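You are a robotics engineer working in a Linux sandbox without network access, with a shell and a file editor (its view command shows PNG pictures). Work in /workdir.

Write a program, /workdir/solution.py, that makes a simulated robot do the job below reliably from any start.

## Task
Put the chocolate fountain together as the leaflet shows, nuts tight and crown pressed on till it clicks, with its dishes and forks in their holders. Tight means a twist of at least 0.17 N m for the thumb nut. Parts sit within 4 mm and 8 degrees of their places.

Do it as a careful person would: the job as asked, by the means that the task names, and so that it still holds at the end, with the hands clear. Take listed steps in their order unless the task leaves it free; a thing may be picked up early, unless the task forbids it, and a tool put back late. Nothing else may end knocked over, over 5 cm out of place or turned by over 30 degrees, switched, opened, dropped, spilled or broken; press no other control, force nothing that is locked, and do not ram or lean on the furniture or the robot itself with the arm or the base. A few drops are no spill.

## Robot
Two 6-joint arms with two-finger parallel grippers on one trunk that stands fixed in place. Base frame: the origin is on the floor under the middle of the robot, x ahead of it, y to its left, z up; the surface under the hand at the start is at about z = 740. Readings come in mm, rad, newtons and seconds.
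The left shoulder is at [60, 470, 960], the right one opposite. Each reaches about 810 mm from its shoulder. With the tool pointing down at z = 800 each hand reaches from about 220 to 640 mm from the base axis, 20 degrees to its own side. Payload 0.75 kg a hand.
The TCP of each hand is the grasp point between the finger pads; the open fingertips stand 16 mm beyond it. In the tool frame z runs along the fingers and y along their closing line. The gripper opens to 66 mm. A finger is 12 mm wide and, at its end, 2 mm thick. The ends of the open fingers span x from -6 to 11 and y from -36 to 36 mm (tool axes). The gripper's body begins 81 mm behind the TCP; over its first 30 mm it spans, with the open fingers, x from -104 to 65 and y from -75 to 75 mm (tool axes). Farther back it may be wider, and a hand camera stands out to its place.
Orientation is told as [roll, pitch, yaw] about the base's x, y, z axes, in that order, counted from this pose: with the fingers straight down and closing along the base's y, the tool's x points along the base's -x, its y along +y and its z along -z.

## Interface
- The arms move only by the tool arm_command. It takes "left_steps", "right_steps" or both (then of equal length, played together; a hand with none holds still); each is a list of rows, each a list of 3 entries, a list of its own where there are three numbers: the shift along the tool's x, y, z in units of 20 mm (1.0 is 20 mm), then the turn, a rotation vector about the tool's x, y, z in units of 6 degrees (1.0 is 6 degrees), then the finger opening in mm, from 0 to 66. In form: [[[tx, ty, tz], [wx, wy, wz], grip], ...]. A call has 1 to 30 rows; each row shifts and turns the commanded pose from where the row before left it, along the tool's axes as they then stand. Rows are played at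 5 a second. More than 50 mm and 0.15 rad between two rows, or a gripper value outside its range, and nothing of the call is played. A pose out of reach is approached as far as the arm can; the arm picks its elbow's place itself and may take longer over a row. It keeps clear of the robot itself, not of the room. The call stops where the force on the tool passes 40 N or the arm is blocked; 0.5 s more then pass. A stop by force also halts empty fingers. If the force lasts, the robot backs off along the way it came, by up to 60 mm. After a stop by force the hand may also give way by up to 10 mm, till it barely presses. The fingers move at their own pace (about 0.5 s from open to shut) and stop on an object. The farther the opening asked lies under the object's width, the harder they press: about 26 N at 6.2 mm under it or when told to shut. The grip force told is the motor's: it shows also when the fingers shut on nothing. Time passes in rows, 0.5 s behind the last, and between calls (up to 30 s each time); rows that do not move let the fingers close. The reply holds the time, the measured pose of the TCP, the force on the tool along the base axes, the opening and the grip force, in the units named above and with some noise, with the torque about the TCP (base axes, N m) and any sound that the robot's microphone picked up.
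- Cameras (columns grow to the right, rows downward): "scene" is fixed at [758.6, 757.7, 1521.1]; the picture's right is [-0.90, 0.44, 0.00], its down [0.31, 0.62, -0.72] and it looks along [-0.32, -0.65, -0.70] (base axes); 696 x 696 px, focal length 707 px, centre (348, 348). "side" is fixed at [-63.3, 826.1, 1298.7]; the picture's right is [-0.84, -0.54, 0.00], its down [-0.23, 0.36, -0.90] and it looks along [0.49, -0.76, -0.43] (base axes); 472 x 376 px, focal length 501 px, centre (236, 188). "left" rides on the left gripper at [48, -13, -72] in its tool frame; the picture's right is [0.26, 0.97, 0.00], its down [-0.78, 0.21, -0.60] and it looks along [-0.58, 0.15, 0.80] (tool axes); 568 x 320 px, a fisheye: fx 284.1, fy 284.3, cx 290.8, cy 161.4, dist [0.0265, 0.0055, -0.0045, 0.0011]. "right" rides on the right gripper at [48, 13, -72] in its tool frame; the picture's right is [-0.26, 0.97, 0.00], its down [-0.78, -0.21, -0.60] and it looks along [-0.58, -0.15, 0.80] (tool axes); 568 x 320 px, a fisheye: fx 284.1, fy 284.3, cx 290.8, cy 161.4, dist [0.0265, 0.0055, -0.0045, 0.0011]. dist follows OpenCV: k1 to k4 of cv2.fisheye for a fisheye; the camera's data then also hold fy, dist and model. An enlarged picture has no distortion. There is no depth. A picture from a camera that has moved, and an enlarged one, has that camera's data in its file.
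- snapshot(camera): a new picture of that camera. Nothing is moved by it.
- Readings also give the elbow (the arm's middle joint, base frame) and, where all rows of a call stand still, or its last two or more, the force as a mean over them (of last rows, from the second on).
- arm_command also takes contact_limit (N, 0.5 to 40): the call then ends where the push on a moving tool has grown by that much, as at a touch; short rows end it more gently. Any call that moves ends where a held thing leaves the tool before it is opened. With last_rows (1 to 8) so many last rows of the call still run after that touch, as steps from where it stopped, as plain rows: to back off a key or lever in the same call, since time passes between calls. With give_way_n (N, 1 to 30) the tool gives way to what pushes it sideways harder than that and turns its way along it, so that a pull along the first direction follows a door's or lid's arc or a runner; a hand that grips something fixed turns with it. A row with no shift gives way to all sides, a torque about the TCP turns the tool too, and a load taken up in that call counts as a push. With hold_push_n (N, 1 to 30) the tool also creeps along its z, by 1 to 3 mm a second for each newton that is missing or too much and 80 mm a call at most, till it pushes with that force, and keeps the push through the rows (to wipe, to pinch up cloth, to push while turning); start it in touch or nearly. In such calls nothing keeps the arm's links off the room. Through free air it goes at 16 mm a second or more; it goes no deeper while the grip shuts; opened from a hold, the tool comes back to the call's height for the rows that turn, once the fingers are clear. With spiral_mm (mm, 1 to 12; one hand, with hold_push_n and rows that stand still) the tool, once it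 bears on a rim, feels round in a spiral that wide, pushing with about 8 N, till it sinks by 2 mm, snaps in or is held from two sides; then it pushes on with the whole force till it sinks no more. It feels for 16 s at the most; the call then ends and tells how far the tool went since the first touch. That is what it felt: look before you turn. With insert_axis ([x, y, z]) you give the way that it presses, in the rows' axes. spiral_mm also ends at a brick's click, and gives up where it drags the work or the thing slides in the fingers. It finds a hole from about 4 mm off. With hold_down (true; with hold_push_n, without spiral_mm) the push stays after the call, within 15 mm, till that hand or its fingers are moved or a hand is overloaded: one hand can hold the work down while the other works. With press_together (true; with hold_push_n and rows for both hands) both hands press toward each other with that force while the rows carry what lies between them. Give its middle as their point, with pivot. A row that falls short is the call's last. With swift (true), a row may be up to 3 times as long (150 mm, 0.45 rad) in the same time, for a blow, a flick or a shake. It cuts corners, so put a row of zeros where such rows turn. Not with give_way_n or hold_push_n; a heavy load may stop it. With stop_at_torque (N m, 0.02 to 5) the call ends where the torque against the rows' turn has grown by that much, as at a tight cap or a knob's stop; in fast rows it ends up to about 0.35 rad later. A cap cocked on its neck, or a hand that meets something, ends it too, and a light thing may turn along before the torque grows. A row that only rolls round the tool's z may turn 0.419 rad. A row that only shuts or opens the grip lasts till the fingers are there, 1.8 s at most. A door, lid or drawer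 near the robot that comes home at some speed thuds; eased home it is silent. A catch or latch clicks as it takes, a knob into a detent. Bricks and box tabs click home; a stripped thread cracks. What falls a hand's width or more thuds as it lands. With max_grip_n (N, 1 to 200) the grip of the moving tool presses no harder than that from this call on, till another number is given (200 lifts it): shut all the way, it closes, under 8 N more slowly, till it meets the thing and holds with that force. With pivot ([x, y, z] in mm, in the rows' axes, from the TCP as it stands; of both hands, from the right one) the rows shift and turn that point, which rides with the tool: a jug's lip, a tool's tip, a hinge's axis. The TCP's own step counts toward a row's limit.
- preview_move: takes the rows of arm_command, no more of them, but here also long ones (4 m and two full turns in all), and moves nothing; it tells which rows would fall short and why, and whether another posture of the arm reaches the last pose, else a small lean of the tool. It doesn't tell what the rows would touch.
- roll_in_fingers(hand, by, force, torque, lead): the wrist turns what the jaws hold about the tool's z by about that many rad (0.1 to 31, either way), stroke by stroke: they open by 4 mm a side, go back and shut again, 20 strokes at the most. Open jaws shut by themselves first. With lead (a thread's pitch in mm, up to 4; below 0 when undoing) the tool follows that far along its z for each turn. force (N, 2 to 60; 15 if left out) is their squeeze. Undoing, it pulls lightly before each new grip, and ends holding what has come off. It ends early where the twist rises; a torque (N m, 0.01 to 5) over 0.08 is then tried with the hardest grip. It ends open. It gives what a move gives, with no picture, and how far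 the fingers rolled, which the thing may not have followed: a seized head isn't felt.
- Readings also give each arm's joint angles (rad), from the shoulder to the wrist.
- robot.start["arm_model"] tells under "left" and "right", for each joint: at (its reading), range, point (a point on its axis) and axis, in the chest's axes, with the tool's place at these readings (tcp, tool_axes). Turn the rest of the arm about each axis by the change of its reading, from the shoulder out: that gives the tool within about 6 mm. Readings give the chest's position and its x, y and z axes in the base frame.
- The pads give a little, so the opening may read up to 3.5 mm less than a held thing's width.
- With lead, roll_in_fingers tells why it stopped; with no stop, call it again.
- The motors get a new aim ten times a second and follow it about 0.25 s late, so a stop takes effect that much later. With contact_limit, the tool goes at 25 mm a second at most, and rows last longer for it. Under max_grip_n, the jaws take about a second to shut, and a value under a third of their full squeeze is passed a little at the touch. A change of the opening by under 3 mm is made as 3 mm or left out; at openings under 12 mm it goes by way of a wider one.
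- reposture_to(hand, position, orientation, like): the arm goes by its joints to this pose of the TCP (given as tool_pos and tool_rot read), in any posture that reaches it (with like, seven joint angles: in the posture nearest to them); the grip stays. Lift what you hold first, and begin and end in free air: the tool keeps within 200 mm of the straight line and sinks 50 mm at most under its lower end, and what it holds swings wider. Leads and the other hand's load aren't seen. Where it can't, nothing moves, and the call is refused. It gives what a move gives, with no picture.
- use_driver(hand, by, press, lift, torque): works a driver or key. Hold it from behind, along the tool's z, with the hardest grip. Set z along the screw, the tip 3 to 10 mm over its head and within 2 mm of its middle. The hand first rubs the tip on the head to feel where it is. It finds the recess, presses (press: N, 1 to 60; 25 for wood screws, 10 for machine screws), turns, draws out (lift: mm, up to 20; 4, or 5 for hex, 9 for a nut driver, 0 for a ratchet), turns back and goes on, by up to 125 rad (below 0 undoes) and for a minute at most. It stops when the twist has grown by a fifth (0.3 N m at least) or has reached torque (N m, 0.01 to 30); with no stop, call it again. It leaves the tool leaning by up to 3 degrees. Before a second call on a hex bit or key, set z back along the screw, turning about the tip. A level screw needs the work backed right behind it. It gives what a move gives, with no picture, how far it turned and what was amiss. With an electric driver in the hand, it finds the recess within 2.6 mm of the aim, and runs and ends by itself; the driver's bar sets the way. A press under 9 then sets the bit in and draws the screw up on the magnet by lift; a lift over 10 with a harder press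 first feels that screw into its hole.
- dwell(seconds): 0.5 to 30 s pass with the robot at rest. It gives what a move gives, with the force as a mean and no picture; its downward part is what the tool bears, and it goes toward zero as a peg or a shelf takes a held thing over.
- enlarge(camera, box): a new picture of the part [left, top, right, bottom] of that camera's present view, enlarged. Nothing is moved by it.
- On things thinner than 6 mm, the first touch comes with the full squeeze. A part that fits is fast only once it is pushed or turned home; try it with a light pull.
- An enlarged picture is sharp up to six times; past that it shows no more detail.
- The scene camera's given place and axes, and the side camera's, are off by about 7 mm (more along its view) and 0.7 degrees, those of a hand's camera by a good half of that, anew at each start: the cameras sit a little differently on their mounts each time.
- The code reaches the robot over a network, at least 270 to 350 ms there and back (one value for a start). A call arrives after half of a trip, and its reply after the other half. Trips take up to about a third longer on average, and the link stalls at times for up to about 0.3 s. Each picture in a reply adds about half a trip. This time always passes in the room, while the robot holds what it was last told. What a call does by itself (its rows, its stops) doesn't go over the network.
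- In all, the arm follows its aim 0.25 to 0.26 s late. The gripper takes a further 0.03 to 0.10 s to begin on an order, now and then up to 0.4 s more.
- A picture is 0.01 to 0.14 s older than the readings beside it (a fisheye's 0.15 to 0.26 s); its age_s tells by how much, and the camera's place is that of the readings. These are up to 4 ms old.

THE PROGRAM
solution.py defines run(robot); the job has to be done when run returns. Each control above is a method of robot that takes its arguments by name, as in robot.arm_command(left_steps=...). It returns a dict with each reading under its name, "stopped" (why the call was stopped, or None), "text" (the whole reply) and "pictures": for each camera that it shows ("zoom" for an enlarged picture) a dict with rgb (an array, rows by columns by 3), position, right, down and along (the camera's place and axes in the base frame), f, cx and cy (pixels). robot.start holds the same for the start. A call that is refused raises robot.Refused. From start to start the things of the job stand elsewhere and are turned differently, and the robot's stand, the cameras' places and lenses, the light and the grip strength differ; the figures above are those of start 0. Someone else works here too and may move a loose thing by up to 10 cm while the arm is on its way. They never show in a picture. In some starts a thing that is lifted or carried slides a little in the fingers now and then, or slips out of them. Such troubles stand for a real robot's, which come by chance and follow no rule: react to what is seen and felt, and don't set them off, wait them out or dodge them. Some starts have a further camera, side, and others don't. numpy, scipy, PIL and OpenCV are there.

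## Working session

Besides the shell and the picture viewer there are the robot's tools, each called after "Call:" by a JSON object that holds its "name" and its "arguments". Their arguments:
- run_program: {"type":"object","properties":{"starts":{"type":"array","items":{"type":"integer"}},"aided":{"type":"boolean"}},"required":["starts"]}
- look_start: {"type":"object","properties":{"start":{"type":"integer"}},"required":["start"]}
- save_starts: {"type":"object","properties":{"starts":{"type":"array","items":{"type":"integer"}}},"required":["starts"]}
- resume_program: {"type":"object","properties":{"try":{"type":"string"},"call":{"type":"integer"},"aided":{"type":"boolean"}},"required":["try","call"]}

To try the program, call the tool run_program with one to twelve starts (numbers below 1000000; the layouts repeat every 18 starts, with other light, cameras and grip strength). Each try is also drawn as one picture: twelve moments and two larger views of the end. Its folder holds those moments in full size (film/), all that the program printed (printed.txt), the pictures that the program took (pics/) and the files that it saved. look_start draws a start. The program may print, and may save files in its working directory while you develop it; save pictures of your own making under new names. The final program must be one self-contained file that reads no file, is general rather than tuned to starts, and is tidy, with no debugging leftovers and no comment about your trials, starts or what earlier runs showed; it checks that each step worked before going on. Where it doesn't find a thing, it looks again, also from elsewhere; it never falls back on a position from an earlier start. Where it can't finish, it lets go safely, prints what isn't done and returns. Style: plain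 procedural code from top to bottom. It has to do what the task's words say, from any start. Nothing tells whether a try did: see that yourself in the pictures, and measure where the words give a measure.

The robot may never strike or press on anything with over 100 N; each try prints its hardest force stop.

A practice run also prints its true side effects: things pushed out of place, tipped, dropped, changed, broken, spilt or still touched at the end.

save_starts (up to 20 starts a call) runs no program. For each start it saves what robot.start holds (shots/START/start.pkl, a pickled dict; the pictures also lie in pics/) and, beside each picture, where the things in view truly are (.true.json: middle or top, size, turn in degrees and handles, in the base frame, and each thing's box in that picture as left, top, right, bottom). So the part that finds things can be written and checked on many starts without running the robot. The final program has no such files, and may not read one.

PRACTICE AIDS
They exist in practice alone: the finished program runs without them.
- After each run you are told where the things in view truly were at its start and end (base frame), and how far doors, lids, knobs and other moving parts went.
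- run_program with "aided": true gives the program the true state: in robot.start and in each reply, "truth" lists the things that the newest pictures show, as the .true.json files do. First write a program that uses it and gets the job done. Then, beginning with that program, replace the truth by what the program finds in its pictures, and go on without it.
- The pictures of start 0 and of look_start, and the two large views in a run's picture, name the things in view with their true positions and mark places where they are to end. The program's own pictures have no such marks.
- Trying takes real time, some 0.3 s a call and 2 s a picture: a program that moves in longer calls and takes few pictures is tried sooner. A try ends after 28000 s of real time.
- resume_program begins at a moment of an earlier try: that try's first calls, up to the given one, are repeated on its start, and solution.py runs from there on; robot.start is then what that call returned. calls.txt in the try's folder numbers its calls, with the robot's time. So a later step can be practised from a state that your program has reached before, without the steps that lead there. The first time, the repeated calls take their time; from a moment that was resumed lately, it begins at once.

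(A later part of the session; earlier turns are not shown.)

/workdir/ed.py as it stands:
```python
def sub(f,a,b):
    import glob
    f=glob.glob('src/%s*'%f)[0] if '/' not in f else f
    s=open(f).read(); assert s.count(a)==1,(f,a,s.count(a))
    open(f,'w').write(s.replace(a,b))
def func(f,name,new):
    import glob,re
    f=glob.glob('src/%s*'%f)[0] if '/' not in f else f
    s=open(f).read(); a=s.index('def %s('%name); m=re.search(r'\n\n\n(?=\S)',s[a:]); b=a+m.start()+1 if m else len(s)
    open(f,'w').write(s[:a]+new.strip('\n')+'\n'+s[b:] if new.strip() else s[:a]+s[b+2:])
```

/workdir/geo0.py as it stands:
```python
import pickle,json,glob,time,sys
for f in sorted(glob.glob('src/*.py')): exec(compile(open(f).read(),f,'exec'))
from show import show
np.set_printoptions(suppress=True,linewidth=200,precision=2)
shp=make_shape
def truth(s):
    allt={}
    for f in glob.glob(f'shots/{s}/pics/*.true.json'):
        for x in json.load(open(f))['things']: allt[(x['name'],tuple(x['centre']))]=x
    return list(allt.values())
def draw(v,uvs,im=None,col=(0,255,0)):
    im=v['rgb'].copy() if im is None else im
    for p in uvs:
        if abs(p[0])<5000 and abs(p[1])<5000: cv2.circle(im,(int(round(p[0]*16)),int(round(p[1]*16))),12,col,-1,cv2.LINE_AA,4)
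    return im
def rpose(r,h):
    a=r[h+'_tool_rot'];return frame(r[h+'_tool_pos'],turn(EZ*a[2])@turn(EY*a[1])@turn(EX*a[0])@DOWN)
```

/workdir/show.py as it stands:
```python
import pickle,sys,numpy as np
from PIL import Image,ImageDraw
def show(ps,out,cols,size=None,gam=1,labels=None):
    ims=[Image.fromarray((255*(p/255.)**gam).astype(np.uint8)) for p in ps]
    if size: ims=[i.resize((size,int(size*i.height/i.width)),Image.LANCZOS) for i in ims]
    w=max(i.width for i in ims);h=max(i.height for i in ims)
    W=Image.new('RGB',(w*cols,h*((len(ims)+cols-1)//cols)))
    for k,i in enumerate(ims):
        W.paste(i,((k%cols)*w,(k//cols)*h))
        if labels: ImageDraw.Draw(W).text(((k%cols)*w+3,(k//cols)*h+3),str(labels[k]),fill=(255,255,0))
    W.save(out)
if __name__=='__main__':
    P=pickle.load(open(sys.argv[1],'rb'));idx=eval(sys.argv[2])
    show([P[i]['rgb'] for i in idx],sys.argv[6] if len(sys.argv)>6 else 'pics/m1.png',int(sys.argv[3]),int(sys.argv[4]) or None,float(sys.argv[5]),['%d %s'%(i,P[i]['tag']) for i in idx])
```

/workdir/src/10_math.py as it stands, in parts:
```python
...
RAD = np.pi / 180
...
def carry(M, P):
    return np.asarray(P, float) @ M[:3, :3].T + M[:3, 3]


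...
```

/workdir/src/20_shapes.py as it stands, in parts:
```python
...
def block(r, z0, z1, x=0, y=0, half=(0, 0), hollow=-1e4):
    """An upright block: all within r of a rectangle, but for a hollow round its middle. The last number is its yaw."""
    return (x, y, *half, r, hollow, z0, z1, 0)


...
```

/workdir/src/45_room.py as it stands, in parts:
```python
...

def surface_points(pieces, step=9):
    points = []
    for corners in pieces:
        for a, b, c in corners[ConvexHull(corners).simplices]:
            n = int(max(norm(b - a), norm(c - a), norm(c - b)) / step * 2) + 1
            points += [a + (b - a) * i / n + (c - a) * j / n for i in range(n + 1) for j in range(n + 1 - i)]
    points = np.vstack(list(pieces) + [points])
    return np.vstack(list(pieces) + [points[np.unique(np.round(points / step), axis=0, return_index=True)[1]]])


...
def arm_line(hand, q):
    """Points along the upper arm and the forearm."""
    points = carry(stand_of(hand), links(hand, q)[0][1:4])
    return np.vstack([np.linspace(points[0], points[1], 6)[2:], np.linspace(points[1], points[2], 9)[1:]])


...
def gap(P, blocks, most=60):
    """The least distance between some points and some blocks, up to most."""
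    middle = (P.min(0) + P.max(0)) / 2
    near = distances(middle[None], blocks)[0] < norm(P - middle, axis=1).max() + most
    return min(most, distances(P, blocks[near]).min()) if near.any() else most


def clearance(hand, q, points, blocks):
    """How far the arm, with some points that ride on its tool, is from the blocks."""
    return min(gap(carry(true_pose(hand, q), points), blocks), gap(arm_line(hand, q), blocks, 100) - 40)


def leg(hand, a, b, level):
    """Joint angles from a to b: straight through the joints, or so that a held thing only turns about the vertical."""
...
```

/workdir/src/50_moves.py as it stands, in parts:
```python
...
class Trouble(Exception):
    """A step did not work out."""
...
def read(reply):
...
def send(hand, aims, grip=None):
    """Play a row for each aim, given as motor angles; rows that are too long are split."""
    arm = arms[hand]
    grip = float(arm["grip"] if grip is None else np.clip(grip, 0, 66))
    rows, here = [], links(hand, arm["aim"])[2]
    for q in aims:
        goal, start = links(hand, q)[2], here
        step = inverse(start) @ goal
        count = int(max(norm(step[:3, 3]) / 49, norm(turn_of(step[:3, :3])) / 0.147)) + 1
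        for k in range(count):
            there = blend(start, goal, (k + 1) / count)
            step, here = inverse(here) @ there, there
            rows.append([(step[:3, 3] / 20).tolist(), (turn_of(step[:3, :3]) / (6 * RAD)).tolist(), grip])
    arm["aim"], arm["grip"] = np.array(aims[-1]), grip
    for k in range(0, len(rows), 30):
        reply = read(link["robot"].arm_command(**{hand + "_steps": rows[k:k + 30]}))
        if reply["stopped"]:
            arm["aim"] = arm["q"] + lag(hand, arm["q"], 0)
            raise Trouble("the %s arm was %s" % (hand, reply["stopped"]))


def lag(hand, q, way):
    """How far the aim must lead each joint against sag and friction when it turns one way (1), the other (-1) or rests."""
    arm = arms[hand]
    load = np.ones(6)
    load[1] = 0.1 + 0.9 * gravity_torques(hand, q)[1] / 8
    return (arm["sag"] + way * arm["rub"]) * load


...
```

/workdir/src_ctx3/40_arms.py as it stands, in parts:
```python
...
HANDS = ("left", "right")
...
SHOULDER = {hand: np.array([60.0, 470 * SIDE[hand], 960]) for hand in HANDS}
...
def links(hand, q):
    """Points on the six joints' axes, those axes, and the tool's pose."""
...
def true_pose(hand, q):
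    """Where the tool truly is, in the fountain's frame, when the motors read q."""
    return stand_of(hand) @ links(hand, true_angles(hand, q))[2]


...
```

```bash
cd /workdir && cat src/88_fastening.py src/90_job.py dev/lib.py dev/full.py dev/res.py dry.py ed.py
```

```text
# ---------------------------------------------------------------- nuts and crown

STIFFNESS = np.array([200, 260, 260, 80, 110, 15])
NUT_OPEN, NUT_SHUT, NUT_START, TIGHT = 31, 16, 84, 0.18


def nut_grip(nut, heading):
    x, y, z = nut["pose"][:3, 3] + nut.get("nudge", 0)
    return upright((x, y, 0), heading * RAD) @ pinch(34, max(z + 5, 85))


def stroke_headings(hand, nut):
    """The headings of a clockwise stroke, in the gap between the bowl's rim and the tower and within the arm's reach."""
    headings = [h for h in np.arange(23, -24, -2) - 90 * SIDE[hand] if within_range(angles_for(hand, nut_grip(nut, h))) > 0.08]
    if len(headings) < 10:
        raise Trouble("the %s hand cannot turn its nut" % hand)
    return np.linspace(headings[0], headings[-1], 7)


def swing_round(hand, nut, headings, opening, free=False):
    """Swing the fingers about a nut's axis; gives how far the joints end short of their goal."""
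    path = [angles_for(hand, nut_grip(nut, heading)) for heading in headings[1:]]
    follow(hand, path, opening, free, rest=False)
    return path[-1] - arms[hand]["q"]


def stroke(hand, nut, back, forth):
    """Open and swing back, then grip the nut and swing it on; gives the twist that the wrist feels at the end."""
    miss = swing_round(hand, nut, back, NUT_OPEN)
    arms[hand]["aim"] = arms[hand]["aim"] - 0.3 * miss
    m0 = miss_of(hand, nut_grip(nut, back[-1]), CORNER)[0]
    end = swing_round(hand, nut, forth, NUT_SHUT)
    twist = -np.dot(link["reply"][hand + "_wrist_torque"], tool_pose(hand)[:3, 2])
    say('stroke', m0, miss_of(hand, nut_grip(nut, forth[-1]), CORNER)[0], 'w', arms[hand]['width'], 'lag %.1f tw %.2f' % (end[5] * 1000, twist), [x[1] for x in tru('nut') if x[0][2] > 800])
    if abs(arms[hand]["width"] - KINDS["nut"]["width"]) > 3.5:
        raise Trouble("the %s hand has lost hold of its nut" % hand)
    return twist


def find_on_stud(hand, nut):
    view = look(hand, extent(nut, 6))
    best = seek([view], nut, nut["pose"], across(4), [1.5, 1.5, 1, 0.3 * RAD, 0.3 * RAD, 1e-4], 1.0)
    note("screw", nut, view, best)
    if best["found"] < 0.5:
        raise Trouble("the %s nut is not seen on its stud" % hand)
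    nut["pose"] = frame(best["pose"][:3, 3])


def tighten(hand, nut):
    """Run a nut down its stud, stroke by stroke, at last with short ones till the fingers slip; tells whether it felt tight."""
    headings = stroke_headings(hand, nut)
    travel(hand, angles_for(hand, backed(nut_grip(nut, headings[-1]), STAND_OFF)), NUT_OPEN)
    glide(hand, backed(nut_grip(nut, headings[-1]), 20), 8)
    find_on_stud(hand, nut)
    glide(hand, nut_grip(nut, headings[-1]), 5)
    for way in (-1, 1) * 3:
        swing_round(hand, nut, headings[::way], NUT_OPEN, True)
    twists, loaded, home = [], 0, nut["pose"][:3, 3]
    for _ in range(22):
        low, at = nut["pose"][2, 3] < FLANGE_TOP + 1.5, 6
        for start, end in [(0, 3), (1, 4), (2, 5), (3, 6)] if low else [(0, 6)] * 6:
            twists.append(stroke(hand, nut, headings[start:at + 1][::-1], headings[start:end + 1]))
            at = end
        grip_at(hand, NUT_OPEN)
        find_on_stud(hand, nut)
        nut["nudge"] = np.clip(0.4 * (home - nut["pose"][:3, 3]), -1.2, 1.2) * [1, 1, 0]
        loaded = loaded + 1 if low and np.mean(twists[-4:]) > 0.1 else 0
        tight = loaded >= 2 and sorted(twists[-8:])[-2] > TIGHT
        if tight or loaded >= 6:
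            glide(hand, backed(tool_pose(hand), STAND_OFF), 8)
            return tight
    raise Trouble("the %s nut does not run down its stud" % hand)


def press_home(hand, crown):
    """Press on the crown's top with shut fingers, harder and harder, until it clicks."""
    top = carry(crown["pose"], (0, 0, 46))
    out = top - carry(stand_of(hand), SHOULDER[hand])
    R = tool_axes(np.arctan2(out[1], out[0]), 42 * RAD)
    M = frame(top - R @ CORNER, R)
    grip_at(hand, 0)
    travel(hand, angles_for(hand, shifted(M, EZ * 25)))
    glide(hand, shifted(M, EZ * 6), 6)
    settle(hand, shifted(M, EZ * 6), 1, CORNER, 2)
    q = angles_for(hand, M)
    rest = q + lag(hand, q, 0)
    per_newton = -joint_rates(hand, q, carry(links(hand, q)[2], CORNER))[2] / 1000 / STIFFNESS
    for push in (0, 5, 9, 13, 17, 21, 25, 29):
        send(hand, [rest + push * per_newton] * 2)
        say('press', push, carry(tool_pose(hand), CORNER) - top, force(hand))
        if has_clicked():
            break
    send(hand, [rest + push * per_newton * share for share in (0.7, 0.35, 0)])
    glide(hand, shifted(M, EZ * 30), 8)
    if not has_clicked():
        raise Trouble("the crown does not click")


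def has_clicked():
    return "snap" in link["heard"] or "click" in link["heard"]


# ---------------------------------------------------------------- the job

def step(name, on, at, descent, rim, play):
    """A part's place on what carries it; it comes down from descent above, past an edge at rim with some play."""
    return {"name": name, "on": on, "at": at, "descent": descent, "rim": rim, "play": play, "thing": None, "finished": False}


STEPS = [step("bowl", "base", (0, 0, MOTOR_TOP), 35, 22, 0.55), step("tower", "base", (0, 0, MOTOR_TOP + 3), 35, 19, 0.55),
         *[step("nut", "base", (*p, NUT_START), 25, 8, 0.4) for p in STUDS], step("auger", "tower", (0, 0, 2.7), 182, 167, 1.5),
         step("large tier", "tower", (0, 0, 44.2), 158, 36, 1), step("medium tier", "tower", (0, 0, 80.2), 122, 36, 1),
         step("small tier", "tower", (0, 0, 116.2), 86, 33, 1), step("crown", "tower", (0, 0, 160.2), 42, 10, 0.6),
         *[step("dish", "base", (*p, TRAY_TOP), 30, 8, 1.2) for p in RINGS],
         *[step("fork", "base", (*SOCKETS[k], TRAY_TOP), 55, 40, 2.5) for k in (2, 3, 1, 0)]]


def goal_of(step):
    return frame(carry(named(step["on"])[0]["pose"], step["at"]))


def candidates_for(step):
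    """The things that could go to a step's place: any fork, but else the one that lies farthest to its side."""
    survey()
    free = [t for t in named(step["name"]) if not t.get("done")]
    if not free:
        raise Trouble("the %s is not to be found" % step["name"])
    if step["name"] != "fork":
        free = [max(free, key=lambda t: t["pose"][1, 3] * np.sign(step["at"][1]))]
    if step["name"] in TWOFOLD + ("nut",):
        look_from_above(free[0])
    return free


def put_in_place(step):
    """Fetch a part, by way of a parking spot if no hand can do it at once, and seat it."""
    goal, candidates = goal_of(step), candidates_for(step)
    for _ in range(3):
        plan = plan_direct(candidates, goal, step["descent"])
        direct = plan[0] < CRAMPED
        if not direct:
            plan = plan_relay(candidates, goal, step["descent"])
        if plan[0] >= CRAMPED:
            break
        _, grasp, spot, hand, thing = plan
        say("PLAN", step["name"], hand, "direct" if direct else "relay", "%.1f" % plan[0], thing["pose"][:3, 3], spot[:3, 3])
        if thing["name"] in SLENDER:
            park(OTHER[hand])
            find_lean(thing)
        take(hand, thing, grasp)
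        if direct:
            link["heard"] = ""
            goal = seat(hand, goal, step["descent"], step["rim"], step["play"])
            let_go(hand)
            if thing["name"] == "fork":
                find_lean(thing, [hand])
            measure(thing, goal, [hand])
            if not is_seated(thing, goal):
                raise Trouble("the %s has not stayed in its place" % thing["name"])
            thing.update(done=True, landmark=thing["name"] in TWOFOLD)
            step.update(thing=thing, hand=hand)
            return
        set_down(hand, spot)
        candidates = [thing]
    raise Trouble("no hand can bring the %s to its place" % step["name"])


def work_on(step):
    follow_base()
    if step["thing"] is None:
        put_in_place(step)
        checkpoint("%02dp" % [s is step for s in STEPS].index(True))
    if step["name"] == "nut":
        hand = "left" if step["at"][1] > 0 else "right"
        if not tighten(hand, step["thing"]):
            print("The %s nut is as tight as the fingers can make it, which may be too little." % hand)
        park(hand)
        follow_base()
        for name in TWOFOLD:
            measure(named(name)[0], named(name)[0]["pose"])
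    if step["name"] == "crown" and not has_clicked():
        press_home(step["hand"], step["thing"])
    park(step["hand"])
    step["finished"] = True


def free_hand(hand):
    """After a mishap: put down what a hand still holds, draw it back and park it."""
    arm = arms[hand]
    thing = arm["holds"]
    if thing is not None and not is_holding(hand):
        arm["holds"] = None
        forget(thing)
    elif thing is not None:
        spots = [frame(thing["taken from"][:3, 3])] if thing["name"] in SLENDER else free_spots(thing)
        costs = [costs_round(hand, thing, spot, inverse(thing["in hand"]), RISE, release_opening(thing)).min() for spot in spots]
        set_down(hand, spots[int(np.argmin(costs))])
    if clearance(hand, arm["q"], riding_points(hand), obstacles(hand)) < 15:
        grip_at(hand, max(arm["width"] + 7, 33))
        glide(hand, backed(tool_pose(hand), 50), 8)
    park(hand)


def clear_hands():
    for hand in arms:
        for _ in range(3):
            try:
                free_hand(hand)
                break
            except Trouble as trouble:
                print("While clearing the %s hand: %s" % (hand, trouble))


def assemble():
    for step in STEPS:
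        for _ in range(6):
            try:
                if not step["finished"]:
                    work_on(step)
                    checkpoint("%02d" % [s is step for s in STEPS].index(True))
                break
            except Trouble as trouble:
                say("TROUBLE", trouble)
                clear_hands()
        else:
            return


def run(robot):
    try:
        get_bearings(robot)
        checkpoint("cal")
        assemble()
    except Trouble as trouble:
        print("Stopped:", trouble)
    clear_hands()
    undone = [step["name"] for step in STEPS if not step["finished"]]
    print("Not done: " + ", ".join(undone) if undone else "The fountain is complete.")
import pickle, time, os, sys, base64, re
np.set_printoptions(suppress=True, linewidth=200, precision=2)
DEV = {'n': 0, 'calls': 0, 'views': [], 'verbose': False}
def now(): return link['reply']['time_s']
class Enough(BaseException): pass
def say(*a):
    print('[%.0f]' % now(), *a)
    if a[0] == 'TROUBLE':
        DEV['troubles'] = DEV.get('troubles', 99) - 1
        if DEV['troubles'] < 0: checkpoint('trouble'); raise Enough
def ptxt(M): return '%s lean %s yaw %.2f' % (M[:3, 3], M[:2, 2] / RAD, yaw_of(M) / RAD)
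def draw(im, uvs, col=(0, 255, 0)):
    for p in uvs:
        if abs(p[0]) < 5000 and abs(p[1]) < 5000: cv2.circle(im, (int(round(p[0] * 16)), int(round(p[1] * 16))), 12, col, -1, cv2.LINE_AA, 4)
    return im
def snap(view, parts, tag, screens=()):
    im = (255 * (view['rgb'] / 255) ** 0.75).astype(np.uint8)
    for k, (s, M) in enumerate(parts): draw(im, seen_edges(view, s, M, list(screens) + [p for i, p in enumerate(parts) if i != k])[1])
    DEV['n'] += 1; os.makedirs('ov', exist_ok=True)
    cv2.imwrite('ov/%03d_%s_%s.jpg' % (DEV['n'], view.get('name'), tag.replace(' ', '_')), im[..., ::-1])
_look = look
def look(name, points=None):
    v = _look(name, points)
    if v is not None:
        v['id'] = len(DEV['views'])
        DEV['views'].append({'id': v['id'], 't': now(), 'name': name, 'png': cv2.imencode('.png', v['rgb'])[1], 'view': {k: x for k, x in v.items() if k not in ('rgb', 'soft')},
                             'things': [(t['name'], t['pose'].copy()) for t in things]})
    return v
_find_camera = find_camera
def find_camera(view, doubt):
    b = _find_camera(view, doubt)
    if b and not DEV['verbose']: pass
    elif b: say('cam', view['name'], 'v%d' % view['id'], 'found %.2f n %d' % (b['found'], b['count']), 'shift', carry(b['pose'], [0, 0, 70]) - [0, 0, 70], turn_of(b['pose'][:3, :3]) / RAD)
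    else: say('cam', view['name'], 'v%d' % view['id'], 'FAILED')
    snap(view, fixed_parts(), 'cam', loose_screens())
    return b
class Counting:
    def __init__(s, robot): s.r = robot; s.start = robot.start; s.Refused = robot.Refused
    def __getattr__(s, k):
        f = getattr(s.r, k)
        def g(**kw):
            r = f(**kw); DEV['calls'] += 1
            odd = [l for l in r['text'].split('\n') if l and not re.match(r'(time_s|left_|right_|chest |(left|right) joints allow|truth|stopped)', l)]
            if odd and k not in ('enlarge', 'snapshot'): print('   TEXT', [l[:160] for l in odd], [x for x in r if not re.match('left|right|chest|time_s|text|stopped|pictures|truth', x)])
            return r
        return g
def checkpoint(tag):
    cams = {k: {a: b for a, b in v.items() if not isinstance(a, tuple) and a != 'soft'} for k, v in cameras.items()}
    pickle.dump((arms, things, cams, DEV['calls'], link['reply']['time_s'], STEPS, link['heard']), open('cp_%s.pkl' % tag, 'wb')); say('CHECKPOINT', tag, 'call', DEV['calls'])
def restore(robot, path):
    a, t, c, n, _, *more = pickle.load(open(path, 'rb'))
    if more:
        for mine, old in zip(STEPS, more[0]): mine.update({k: v for k, v in old.items() if k in ('thing', 'finished', 'hand')})
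        link['heard'] = more[1]
    arms.update(a); things.extend(t); cameras.update(c); link['robot'] = robot; DEV['calls'] = n
    link['reply'] = {'time_s': _}
NAMES = {'fountain bowl': 'bowl', 'fountain tower': 'tower', 'fountain auger': 'auger', 'large fountain tier': 'large tier', 'medium fountain tier': 'medium tier',
         'small fountain tier': 'small tier', 'sprinkle dish': 'dish', 'dipping fork': 'fork', 'thumb nut': 'nut', 'fountain crown': 'crown'}
def things_from_truth(start):
    import json, glob
    T = {}
    for f in glob.glob('/workdir/shots/%d/pics/*.true.json' % (start % 18)):
        for x in json.load(open(f))['things']: T[x['name'], tuple(x['centre'])] = x
    B = np.array([x['centre'] for x in T.values() if x['name'] == 'fountain base'][0], float); B[2] = 752
    for x in T.values():
        if x['name'] in NAMES:
            n = NAMES[x['name']]; p = np.array(x['centre']) - B; p[2] = 0
            things.append({'name': n, 'pose': upright(p, (x['yaw'] + 90) * RAD)})
job = run
def run(robot):
    try: main(Counting(robot))
    except Enough: print('ENOUGH')
    finally: pickle.dump(DEV['views'], open('views.pkl', 'wb'))
def rep(tag, thing, vb):
    view, b = vb
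    say(tag, view['name'], 'v%d' % view['id'], 'found %.2f n %d' % (b['found'], b['count']), ptxt(b['pose']), 'sd', np.sqrt(np.diag(b['cov']))[:3], np.sqrt(np.diag(b['cov']))[3:] / RAD)
    snap(view, [(SHAPES[thing['name']], b['pose'])], tag, thing_screens(thing))
def force(h): return np.array(link['reply'][h + '_ft_force'])
def note(tag, thing, view, b): rep(tag + ' ' + thing['name'], thing, (view, b))
def ext(t, cam='scene'):
    v = look(cam, extent(t, 15)); rep('ext', t, (v, fit([(SHAPES[t['name']], np.eye(4))], t['pose'], [v], [3, 3, 3, .05, .05, .05], screens=thing_screens(t))))
def note_scene(view, b, thing):
    c = thing['pose'][:3, 3]
    say('  scene', view['name'], 'found %.2f n %d' % (b['found'], b['count']), carry(b['pose'], c) - c, 'sd', np.sqrt(np.diag(b['cov']))[:3])
    snap(view, [(s, b['pose'] @ M) for s, M in fixed_parts(thing)], 'scene', loose_screens())
def brief(on=True):
    global note, note_scene
    def note(tag, thing, view, b):
        if tag != 'measure' or b['found'] < .6: say(tag, thing['name'], view['name'], 'o%d %.2f n%d' % (DEV['n'] + 1, b['found'], b['count']), ptxt(b['pose']))
        snap(view, [(SHAPES[thing['name']], b['pose'])], tag, thing_screens(thing))
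    def note_scene(view, b, thing): pass
def tq(h): return np.array(link['reply'][h+'_wrist_torque'])
def heading_of(M): return np.arctan2(-M[0,1],M[1,1])
def tru(name):
    return [{k:v for k,v in x.items() if k not in('box','name','size')} for x in link['reply'].get('truth',[]) if name in x['name']]
def tru(name):
    return [(x['centre'], x['yaw'], x['tilt'], x['foot_top_z']) for x in link['reply'].get('truth',[]) if name in x['name']]
def jt(h):
    q=arms[h]['q'];M=links(h,q)[2];J=joint_rates(h,q,M[:3,3]);r=link['reply']
    return J[:3].T@np.array(r[h+'_ft_force'])/1000+J[3:].T@np.array(r[h+'_wrist_torque'])
brief()
def main(robot):
    DEV['troubles'] = 3
    job(robot)
brief()
def main(robot):
    import json
    cfg = json.load(open('/workdir/resume.json'))
    restore(robot, cfg['cp']); read(robot.start) if 'left_tool_pos' in robot.start else None
    if 'exec' in cfg: exec(open(cfg['exec']).read(), globals())
    DEV['troubles'] = cfg.get('troubles', 0)
    del STEPS[cfg.get('last', 99) + 1:]
    try: assemble()
    finally: checkpoint('end')
    if cfg.get('clear', True): clear_hands()
    print('undone', [s['name'] for s in STEPS if not s['finished']])
exec(open('off.py').read())
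def say(*a):
    if a[0] in('PLAN','TROUBLE'): print('  ',*a)
def note(*a):pass
def checkpoint(t):pass
def force(h):return 0
CL={'min':99}
def send(hand,aims,grips=None,may_stop=False,**o):
    a=arms[hand];a['aim']=a['q']=np.array(aims[-1])
    if grips is not None: a['width']=a['grip']=float(np.ravel(grips)[-1])
    if a['holds'] is not None: a['holds']['pose']=tool_pose(hand)@a['holds']['in hand'];a['width']=KINDS[a['holds']['name']]['width']
    CL['rows']=CL.get('rows',0)+len(aims)+4
def lag(*a):return 0
def look_closely(h,t,d):CL['t']=t
def grip_at(h,o,f=200):
    arms[h]['width']=o if o else KINDS[CL['t']['name']]['width'];return arms[h]['width']
def find_in_hand(h):pass
def find_lean(t):pass
def survey():pass
def follow_base():pass
def measure(t,g,h=()):
    if not any(arms[k]['holds'] is t for k in HANDS): t['pose']=g.copy()
    return True
def is_seated(t,g):return True
def look(*a):return None
def grey_patches(*a):return []
def seek(v,t,p,*a,**k):return {'pose':p,'found':1,'count':99}
def best_yaw(v,t,p):return p
def accept(*a):pass
def tighten(hand,nut):
    H=stroke_headings(hand,nut);travel(hand, angles_for(hand, backed(nut_grip(nut, H[-1]), STAND_OFF)), NUT_OPEN);nut['pose'][2,3]=78;print('   strokes',H[[0,-1]])
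def has_clicked():
    CL['c']=not CL.get('c',True);return CL['c']
_ph=press_home
def press_home(h,c):
    global has_clicked
    k=has_clicked;has_clicked=lambda:True
    try:_ph(h,c)
    finally:has_clicked=k
for s in eval(sys.argv[1]):
    layout(s);t0=time.time();CL['rows']=0;print('start',s)
    T=truth(s);B=np.array([x['centre'] for x in T if x['name']=='fountain base'][0],float);B[2]=752
    for x in T:
        if x['name']=='thumb nut' and x['tilt']>10:
            c=np.array(x['centre'])-B;n=min(named('nut'),key=lambda t:norm(t['pose'][:2,3]-c[:2]));R=turn(-EY*x['tilt']*RAD);n['pose']=frame(c-R@[0,0,7],R)
    for t in things:
        if t['name'] in SLENDER: t['pose']=frame(t['pose'][:3,3])
    for st in STEPS: st.update(thing=None,finished=False)
    assemble();clear_hands()
    print(' undone',[st['name'] for st in STEPS if not st['finished']],'%.0fs'%(time.time()-t0),'rows',CL['rows'])
def sub(f,a,b):
    import glob
    f=glob.glob('src/%s*'%f)[0] if '/' not in f else f
    s=open(f).read(); assert s.count(a)==1,(f,a,s.count(a))
    open(f,'w').write(s.replace(a,b))
def func(f,name,new):
    import glob,re
    f=glob.glob('src/%s*'%f)[0] if '/' not in f else f
    s=open(f).read(); a=s.index('def %s('%name); m=re.search(r'\n\n\n(?=\S)',s[a:]); b=a+m.start()+1 if m else len(s)
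    open(f,'w').write(s[:a]+new.strip('\n')+'\n'+s[b:] if new.strip() else s[:a]+s[b+2:])
```

```bash
cd /workdir && cat off.py ovs.py t25.py; cat runs/035_start8/printed.txt | tail -60
```

```text
# offline helpers: fake calibrated arms
exec(open('geo0.py').read())
def fake(base=(515,30)):
    for hand in HANDS:
        m=frame([48.4,-13.1*SIDE[hand],-72.5],turn(np.array([-31.14,-23.87,72.47] if hand=='left' else [-25.83,-33.38,100.84])*RAD))
        arms[hand]={"stand":frame((-base[0],-base[1],-752)),"errors":np.zeros(22),"cov":np.diag(ERROR_SPREAD**2),"grip":66.,"holds":None,"mount":m,"q":PARKED[hand],"width":66.,
        "sag": np.array([0, -0.026, -0.012, 0, 0, 0]), "rub": np.array([0.003, 0.021, 0.011, 0.003, 0.003, 0.003])}
    things.clear();things.extend({"name": name, "pose": frame(p), "landmark": True} for name, p in (("base", (0, 0, 0)), ("rack", (145, 0, 0))))
NAMES = {'fountain bowl': 'bowl', 'fountain tower': 'tower', 'fountain auger': 'auger', 'large fountain tier': 'large tier', 'medium fountain tier': 'medium tier',
         'small fountain tier': 'small tier', 'sprinkle dish': 'dish', 'dipping fork': 'fork', 'thumb nut': 'nut', 'fountain crown': 'crown'}
def layout(s):
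    T=truth(s);B=np.array([x['centre'] for x in T if x['name']=='fountain base'][0],float);B[2]=752;fake(B[:2])
    for x in T:
        if x['name'] in NAMES:
            p=np.array(x['centre'])-B;p[2]=0 if p[0]>-214 else -12
            things.append({'name':NAMES[x['name']],'pose':upright(p,(x['yaw']+90)*RAD)})
def load_views(run):
    out=[]
    for d in pickle.load(open(run+'/views.pkl','rb')):
        rgb=cv2.imdecode(d['png'],-1);v=dict(d['view'],rgb=rgb,soft=16*np.sqrt(cv2.GaussianBlur(rgb.astype(np.float32),(0,0),0.9)+12),things=d['things'],t=d['t']);out.append(v)
    return out
def overlay(v,parts,screens=(),gam=.75):
    im=(255*(v['rgb']/255)**gam).astype(np.uint8)
    for k,(s,M) in enumerate(parts): draw(v,seen_edges(v,s,M,list(screens)+[p for i,p in enumerate(parts) if i!=k])[1],im)
    return im
import sys,glob,cv2,os
from show import show
run=sorted(glob.glob('runs/%s*'%sys.argv[1]))[0] if sys.argv[1]!='-' else sorted(glob.glob('runs/*'))[-1]
fs=sorted(glob.glob(run+'/ov/*.jpg'))
if len(sys.argv)<3: print(*[os.path.basename(f) for f in fs]);sys.exit()
idx=list(eval(sys.argv[2]));fs=[f for i in idx for f in fs if int(os.path.basename(f)[:3])==i]
show([cv2.imread(f)[...,::-1] for f in fs],'pics/m1.png',int(sys.argv[3]),int(sys.argv[4]) if len(sys.argv)>4 else None,1,[os.path.basename(f)[:-4] for f in fs])
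exec(open('off.py').read())
import re,collections
D=pickle.load(open('runs/036_start8/probe.pkl','rb'))
print(collections.Counter(re.sub(r'[\d.]+','#',t)[:150] for q,t in D).most_common(6))
bad=np.array(['body' in t and 'row 9' in t for q,t in D]);ok=np.array([t.startswith('every') for q,t in D])
Q=[q for q,t in D]
B=np.array([block(0,600,837,-40,0,(200,900))])
rows=[]
for q in Q:
    pts,_,M=links('left',q);P=carry(M,hand_points('left',36));d=distances(P,B)[:,0];k=d.argmin()
    rows.append([d[k],*hand_points('left',36)[k],*P[k]])
rows=np.array(rows)
for lo in range(0,100,10):
    m=(rows[:,0]>=lo)&(rows[:,0]<lo+10);print(lo,(m&ok).sum(),(m&bad).sum(),(m&~ok&~bad).sum())
o=np.argsort(-rows[:,0]);print(rows[o][bad[o]][:12]);print(rows[o][ok[o]][-12:])
PP=[carry(links('left',q)[2],hand_points('left',36)) for q in Q]
for fx in (160,168,176):
  for top in (837,850,862):
    for r,zt in ((0,0),(125,880),(135,870),(140,865)):
        B=np.array([block(0,600,top,-40,0,(fx+40,900)),block(r,600,zt,60,470)])
        d=np.array([distances(P,B).min() for P in PP]);m=d[bad].max()
        print(fx,top,r,zt,'margin %.1f'%m,'lost',(d[ok]<m).sum(),end=' | ')
    print()
a,t,c,n,_,*more=pickle.load(open('runs/035_start8/cp_02.pkl','rb'));arms.update(a);things[:]=t
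nut=[x for x in named('nut') if not x.get('done')][0];print(nut['pose'])
cost,g,down=plan_righting('left',nut,frame((-180,90,0)));M=nut['pose']@g;q=angles_for('left',M);R=links('left',q)[2];print(cost,q,R)
P=carry(R,hand_points('left',36));d=distances(P,np.array([block(0,600,837,-40,0,(200,900))]))[:,0];print(d.min(),P[d.argmin()],hand_points('left',36)[d.argmin()],stand_of('left'),arms['left']['errors'])
[507] stroke [ 0.09 -0.43 -0.39] [-0.19 -0.44 -1.21] w 23.4 lag 7.2 tw -0.02 []
[511] stroke [ 0.43  0.12 -0.78] [-0.29 -0.39 -1.61] w 23.8 lag 8.3 tw 0.04 []
[515] stroke [-0.9   0.56 -1.  ] [-0.15  0.65 -1.01] w 23.4 lag 6.2 tw -0.07 []
[519] stroke [ 0.6  -0.01 -0.36] [-0.64 -0.48 -1.02] w 23.8 lag 5.9 tw -0.06 []
[523] stroke [ 1.01  0.64 -0.97] [-0.74  0.11 -1.5 ] w 23.4 lag 15.6 tw 0.11 []
[524] screw nut left o79 0.90 n149 [ 0.01 57.17 78.74] lean [-0.03 -0.1 ] yaw -0.00
[529] stroke [ 0.44 -0.12 -1.07] [-0.66 -2.97 -1.53] w 23.1 lag 21.6 tw 0.11 []
[532] stroke [-0.65 -0.71 -0.25] [-1.06 -2.98  0.03] w 23.4 lag 23.3 tw 0.28 []
[536] stroke [ 0.05  1.4  -0.78] [-0.73 -0.43 -1.26] w 23.4 lag 20.7 tw 0.28 []
[538] stroke [0.4  0.26 0.89] [-1.75 -2.76  0.18] w 24.1 lag 22.3 tw 0.29 []
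[540] screw nut left o80 0.92 n151 [-0.59 56.9  78.45] lean [-0.02 -0.03] yaw -0.00
[544] stroke [ 0.78 -0.36 -0.85] [-0.42 -3.26 -1.24] w 23.8 lag 29.1 tw 0.19 []
[547] stroke [ 0.54 -0.7  -0.33] [-0.83 -3.61 -1.28] w 23.4 lag 24.3 tw 0.17 []
[550] stroke [ 0.41 -0.06  0.07] [-0.93 -3.41 -0.9 ] w 23.4 lag 26.0 tw 0.29 []
[553] stroke [-0.17  0.83  0.11] [-0.91 -2.1  -0.13] w 23.8 lag 35.0 tw 0.35 []
[554] screw nut left o81 0.91 n151 [-0.26 56.69 78.48] lean [-0.02 -0.01] yaw -0.00
[567] BASE 0.80 729 [ 0.41  1.02 -0.  ] lean [-0. -0.] yaw 0.38
[567] MEASURED bowl [ 0.23 -0.14 -0.25] [0.01 0.05] True
[567] MEASURED tower [-0.21  0.97 -0.19] [ 0.03 -0.36] True
[567] CHECKPOINT 02 call 307
[567] BASE 0.80 732 [-0.01 -0.   -0.  ] lean [-0. -0.] yaw -0.00
[578] above nut left o86 0.87 n106 [-236.73  221.19    0.21] lean [57.18  3.14] yaw 1.56
[578] PLAN nut left relay 10.7 [-236.73  221.19    0.21] [-183.89   89.79   19.81]
[593] close nut left o87 0.85 n199 [-238.19  220.98    0.97] lean [57.21  3.04] yaw -11.09
   TEXT ["left hand out of reach, approached as far as the arm can: row 7 (row 7: the arm would meet the robot's body; short by 4.0 mm and 0.0 rad)"] []
[596] close nut left o88 0.86 n229 [-238.31  220.96    0.61] lean [57.22  2.98] yaw -143.28
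   TEXT ["left hand out of reach, approached as far as the arm can: row 1 (row 1: the arm would meet the robot's body; short by 5.0 mm and 0.017 rad)"] []
   TEXT ["left hand out of reach, approached as far as the arm can: row 1 (row 1: the arm would meet the robot's body; short by 6.0 mm and 0.017 rad)"] []
   TEXT ["left hand out of reach, approached as far as the arm can: row 1 (row 1: the arm would meet the robot's body; short by 8.0 mm and 0.017 rad)"] []
   TEXT ["left hand out of reach, approached as far as the arm can: row 5 (row 5: the arm would meet the robot's body; short by 4.0 mm and 0.0 rad)"] []
   TEXT ["left hand out of reach, approached as far as the arm can: row 1 (row 1: the arm would meet the robot's body; short by 5.0 mm and 0.017 rad)"] []
[603] miss [-9.53 -3.49 24.14] width 0.0
[605] TROUBLE the left hand has missed the nut
While clearing the left hand: the left arm did not get to its goal
[617] BASE 0.80 732 [ 0.  0. -0.] lean [-0. -0.] yaw 0.00
[625] above nut left o89 0.84 n136 [-237.2   221.25    0.21] lean [57.21  3.18] yaw -178.54
[625] PLAN nut left relay 10.8 [-237.2   221.25    0.21] [-183.69   89.79   19.71]
[640] TROUBLE the left arm did not get to its goal
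While clearing the left hand: the left arm did not get to its goal
[649] BASE 0.80 732 [ 0. -0.  0.] lean [-0. -0.] yaw 0.00
[656] above nut left o90 0.81 n142 [-237.23  221.3     0.22] lean [57.19  3.45] yaw -178.76
[656] PLAN nut left relay 10.8 [-237.23  221.3     0.22] [-183.69   89.78   19.71]
[671] close nut left o91 0.85 n195 [-238.21  220.84    0.95] lean [57.21  3.18] yaw -178.65
[674] close nut left o92 0.85 n229 [-238.14  221.14    1.1 ] lean [57.22  2.9 ] yaw -179.70
   TEXT ["left hand out of reach, approached as far as the arm can: row 4 (row 4: the arm would meet the robot's body; short by 5.0 mm and 0.0 rad)"] []
   TEXT ["left hand out of reach, approached as far as the arm can: row 1 (row 1: the arm would meet the robot's body; short by 8.0 mm and 0.017 rad)"] []
   TEXT ["left hand out of reach, approached as far as the arm can: row 1 (row 1: the arm would meet the robot's body; short by 9.0 mm and 0.017 rad)"] []
   TEXT ["left hand out of reach, approached as far as the arm can: row 7 (row 7: the arm would meet the robot's body; short by 4.0 mm and 0.0 rad)"] []
   TEXT ["left hand out of reach, approached as far as the arm can: row 1 (row 1: the arm would meet the robot's body; short by 24.0 mm and 0.052 rad)"] []
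[683] miss [-34.59   1.94  25.47] width 0.0
[684] TROUBLE the left hand has missed the nut
While clearing the left hand: the left arm did not get to its goal
While clearing the left hand: the left arm did not get to its goal
While clearing the left hand: the left arm did not get to its goal
[703] BASE 0.80 732 [-0.01  0.   -0.  ] lean [-0. -0.] yaw -0.00
[710] above nut left o93 0.82 n142 [-237.61  222.11   -0.32] lean [57.2   3.38] yaw -179.06
[710] PLAN nut left relay 10.9 [-237.61  222.11   -0.32] [-183.69   89.78   19.71]
[726] TROUBLE the left arm did not get to its goal
[726] CHECKPOINT trouble call 359
ENOUGH
```

```bash
cd /workdir
python3 - <<'E'
exec(open('ed.py').read())
sub('45','''

def surface_points''','''ROBOT_BODY = np.array([block(0, 0, 850, -40, 0, (216, 900))] + [block(135, 0, 870, *SHOULDER[hand][:2]) for hand in HANDS])


def surface_points''')
func('45','clearance','''
def clearance(hand, q, points, blocks):
    """How far the arm, with some points that ride on its tool, is from the blocks and from where the robot guards its body."""
    return min(gap(carry(true_pose(hand, q), points), blocks), gap(arm_line(hand, q), blocks, 100) - 40,
               gap(carry(links(hand, q)[2], points), ROBOT_BODY) - 3)
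''')
sub('50','''        if reply["stopped"]:
            arm["aim"] = arm["q"] + lag(hand, arm["q"], 0)
            raise Trouble("the %s arm was %s" % (hand, reply["stopped"]))''','''        if reply["stopped"] or "out of reach" in reply["text"]:
            arm["aim"] = arm["q"] + lag(hand, arm["q"], 0)
            raise Trouble("the %s arm was %s" % (hand, reply["stopped"] or "out of reach"))''')
E
head -30 src/45_room.py | tail -24; grep -n "out of reach" runs/03*/printed.txt | cut -c1-200 | grep -v 035_start8 | head; grep -n "held bowl\|close bowl\|above bowl\|miss" runs/035_start8/printed.txt | head -20; python3 ovs.py 035_start8 "[13,14,15,16,17,18]" 3 420
```

```text
                    block(0, -20, 330, 330, -320, (112, 220)), block(0, -100, 900, 0, -900, (900, 150))])
ROBOT_BODY = np.array([block(0, 0, 850, -40, 0, (216, 900))] + [block(135, 0, 870, *SHOULDER[hand][:2]) for hand in HANDS])


def surface_points(pieces, step=9):
    points = []
    for corners in pieces:
        for a, b, c in corners[ConvexHull(corners).simplices]:
            n = int(max(norm(b - a), norm(c - a), norm(c - b)) / step * 2) + 1
            points += [a + (b - a) * i / n + (c - a) * j / n for i in range(n + 1) for j in range(n + 1 - i)]
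    points = np.vstack(list(pieces) + [points])
    return np.vstack(list(pieces) + [points[np.unique(np.round(points / step), axis=0, return_index=True)[1]]])


FINGER_POINTS = surface_points(finger_pieces(1e-3), 6)
BODY_POINTS = {hand: surface_points(body_pieces(hand), 13) for hand in HANDS}


def hand_points(hand, opening):
    return np.vstack([FINGER_POINTS + np.sign(FINGER_POINTS[:, 1:2]) * EY * opening / 2, BODY_POINTS[hand]])


def thing_points(thing):
    """Points on the outside of a thing, in its own frame."""
3:[92] above bowl left o11 0.88 n302 [ 81.92 327.67  -0.77] lean [-0.06  0.05] yaw 21.12
5:[100] close bowl left o12 0.93 n178 [ 81.31 327.76  -0.72] lean [0.15 0.1 ] yaw 21.11
6:[102] close bowl left o13 0.89 n151 [ 81.41 327.68  -0.83] lean [0.13 0.04] yaw 21.11
7:[108] miss [ 0.24  0.18 -0.08] width 1.7
8:[112] held bowl left o14 0.38 n123 [ 77.18 326.34  38.75] lean [2.34 0.02] yaw 20.53
9:[112] held bowl left o15 0.39 n122 [ 76.73 325.99  39.62] lean [ 2.79 -0.24] yaw 20.52
10:[119] held bowl left o16 0.40 n123 [-1.18  2.12 99.53] lean [ 1.37 -1.38] yaw 0.29
11:[119] held bowl left o17 0.39 n122 [-0.19  1.66 97.53] lean [ 0.83 -0.49] yaw 0.13
12:[122] held bowl left o18 0.39 n125 [-1.96  1.   97.79] lean [ 0.57 -0.47] yaw -0.10
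13:[122] held bowl left o19 0.39 n125 [-1.97  0.94 97.7 ] lean [ 0.53 -0.43] yaw -0.06
18:[122] held bowl left o23 0.37 n125 [-1.96  1.07 97.91] lean [ 0.59 -0.51] yaw -0.09
19:[122] held bowl left o24 0.38 n125 [-1.96  1.06 97.88] lean [ 0.58 -0.49] yaw -0.09
36:[182] miss [0.27 0.62 0.07] width 25.7
51:[250] miss [0.33 0.07 0.29] width 23.4
143:[603] miss [-9.53 -3.49 24.14] width 0.0
144:[605] TROUBLE the left hand has missed the nut
161:[683] miss [-34.59   1.94  25.47] width 0.0
162:[684] TROUBLE the left hand has missed the nut
```

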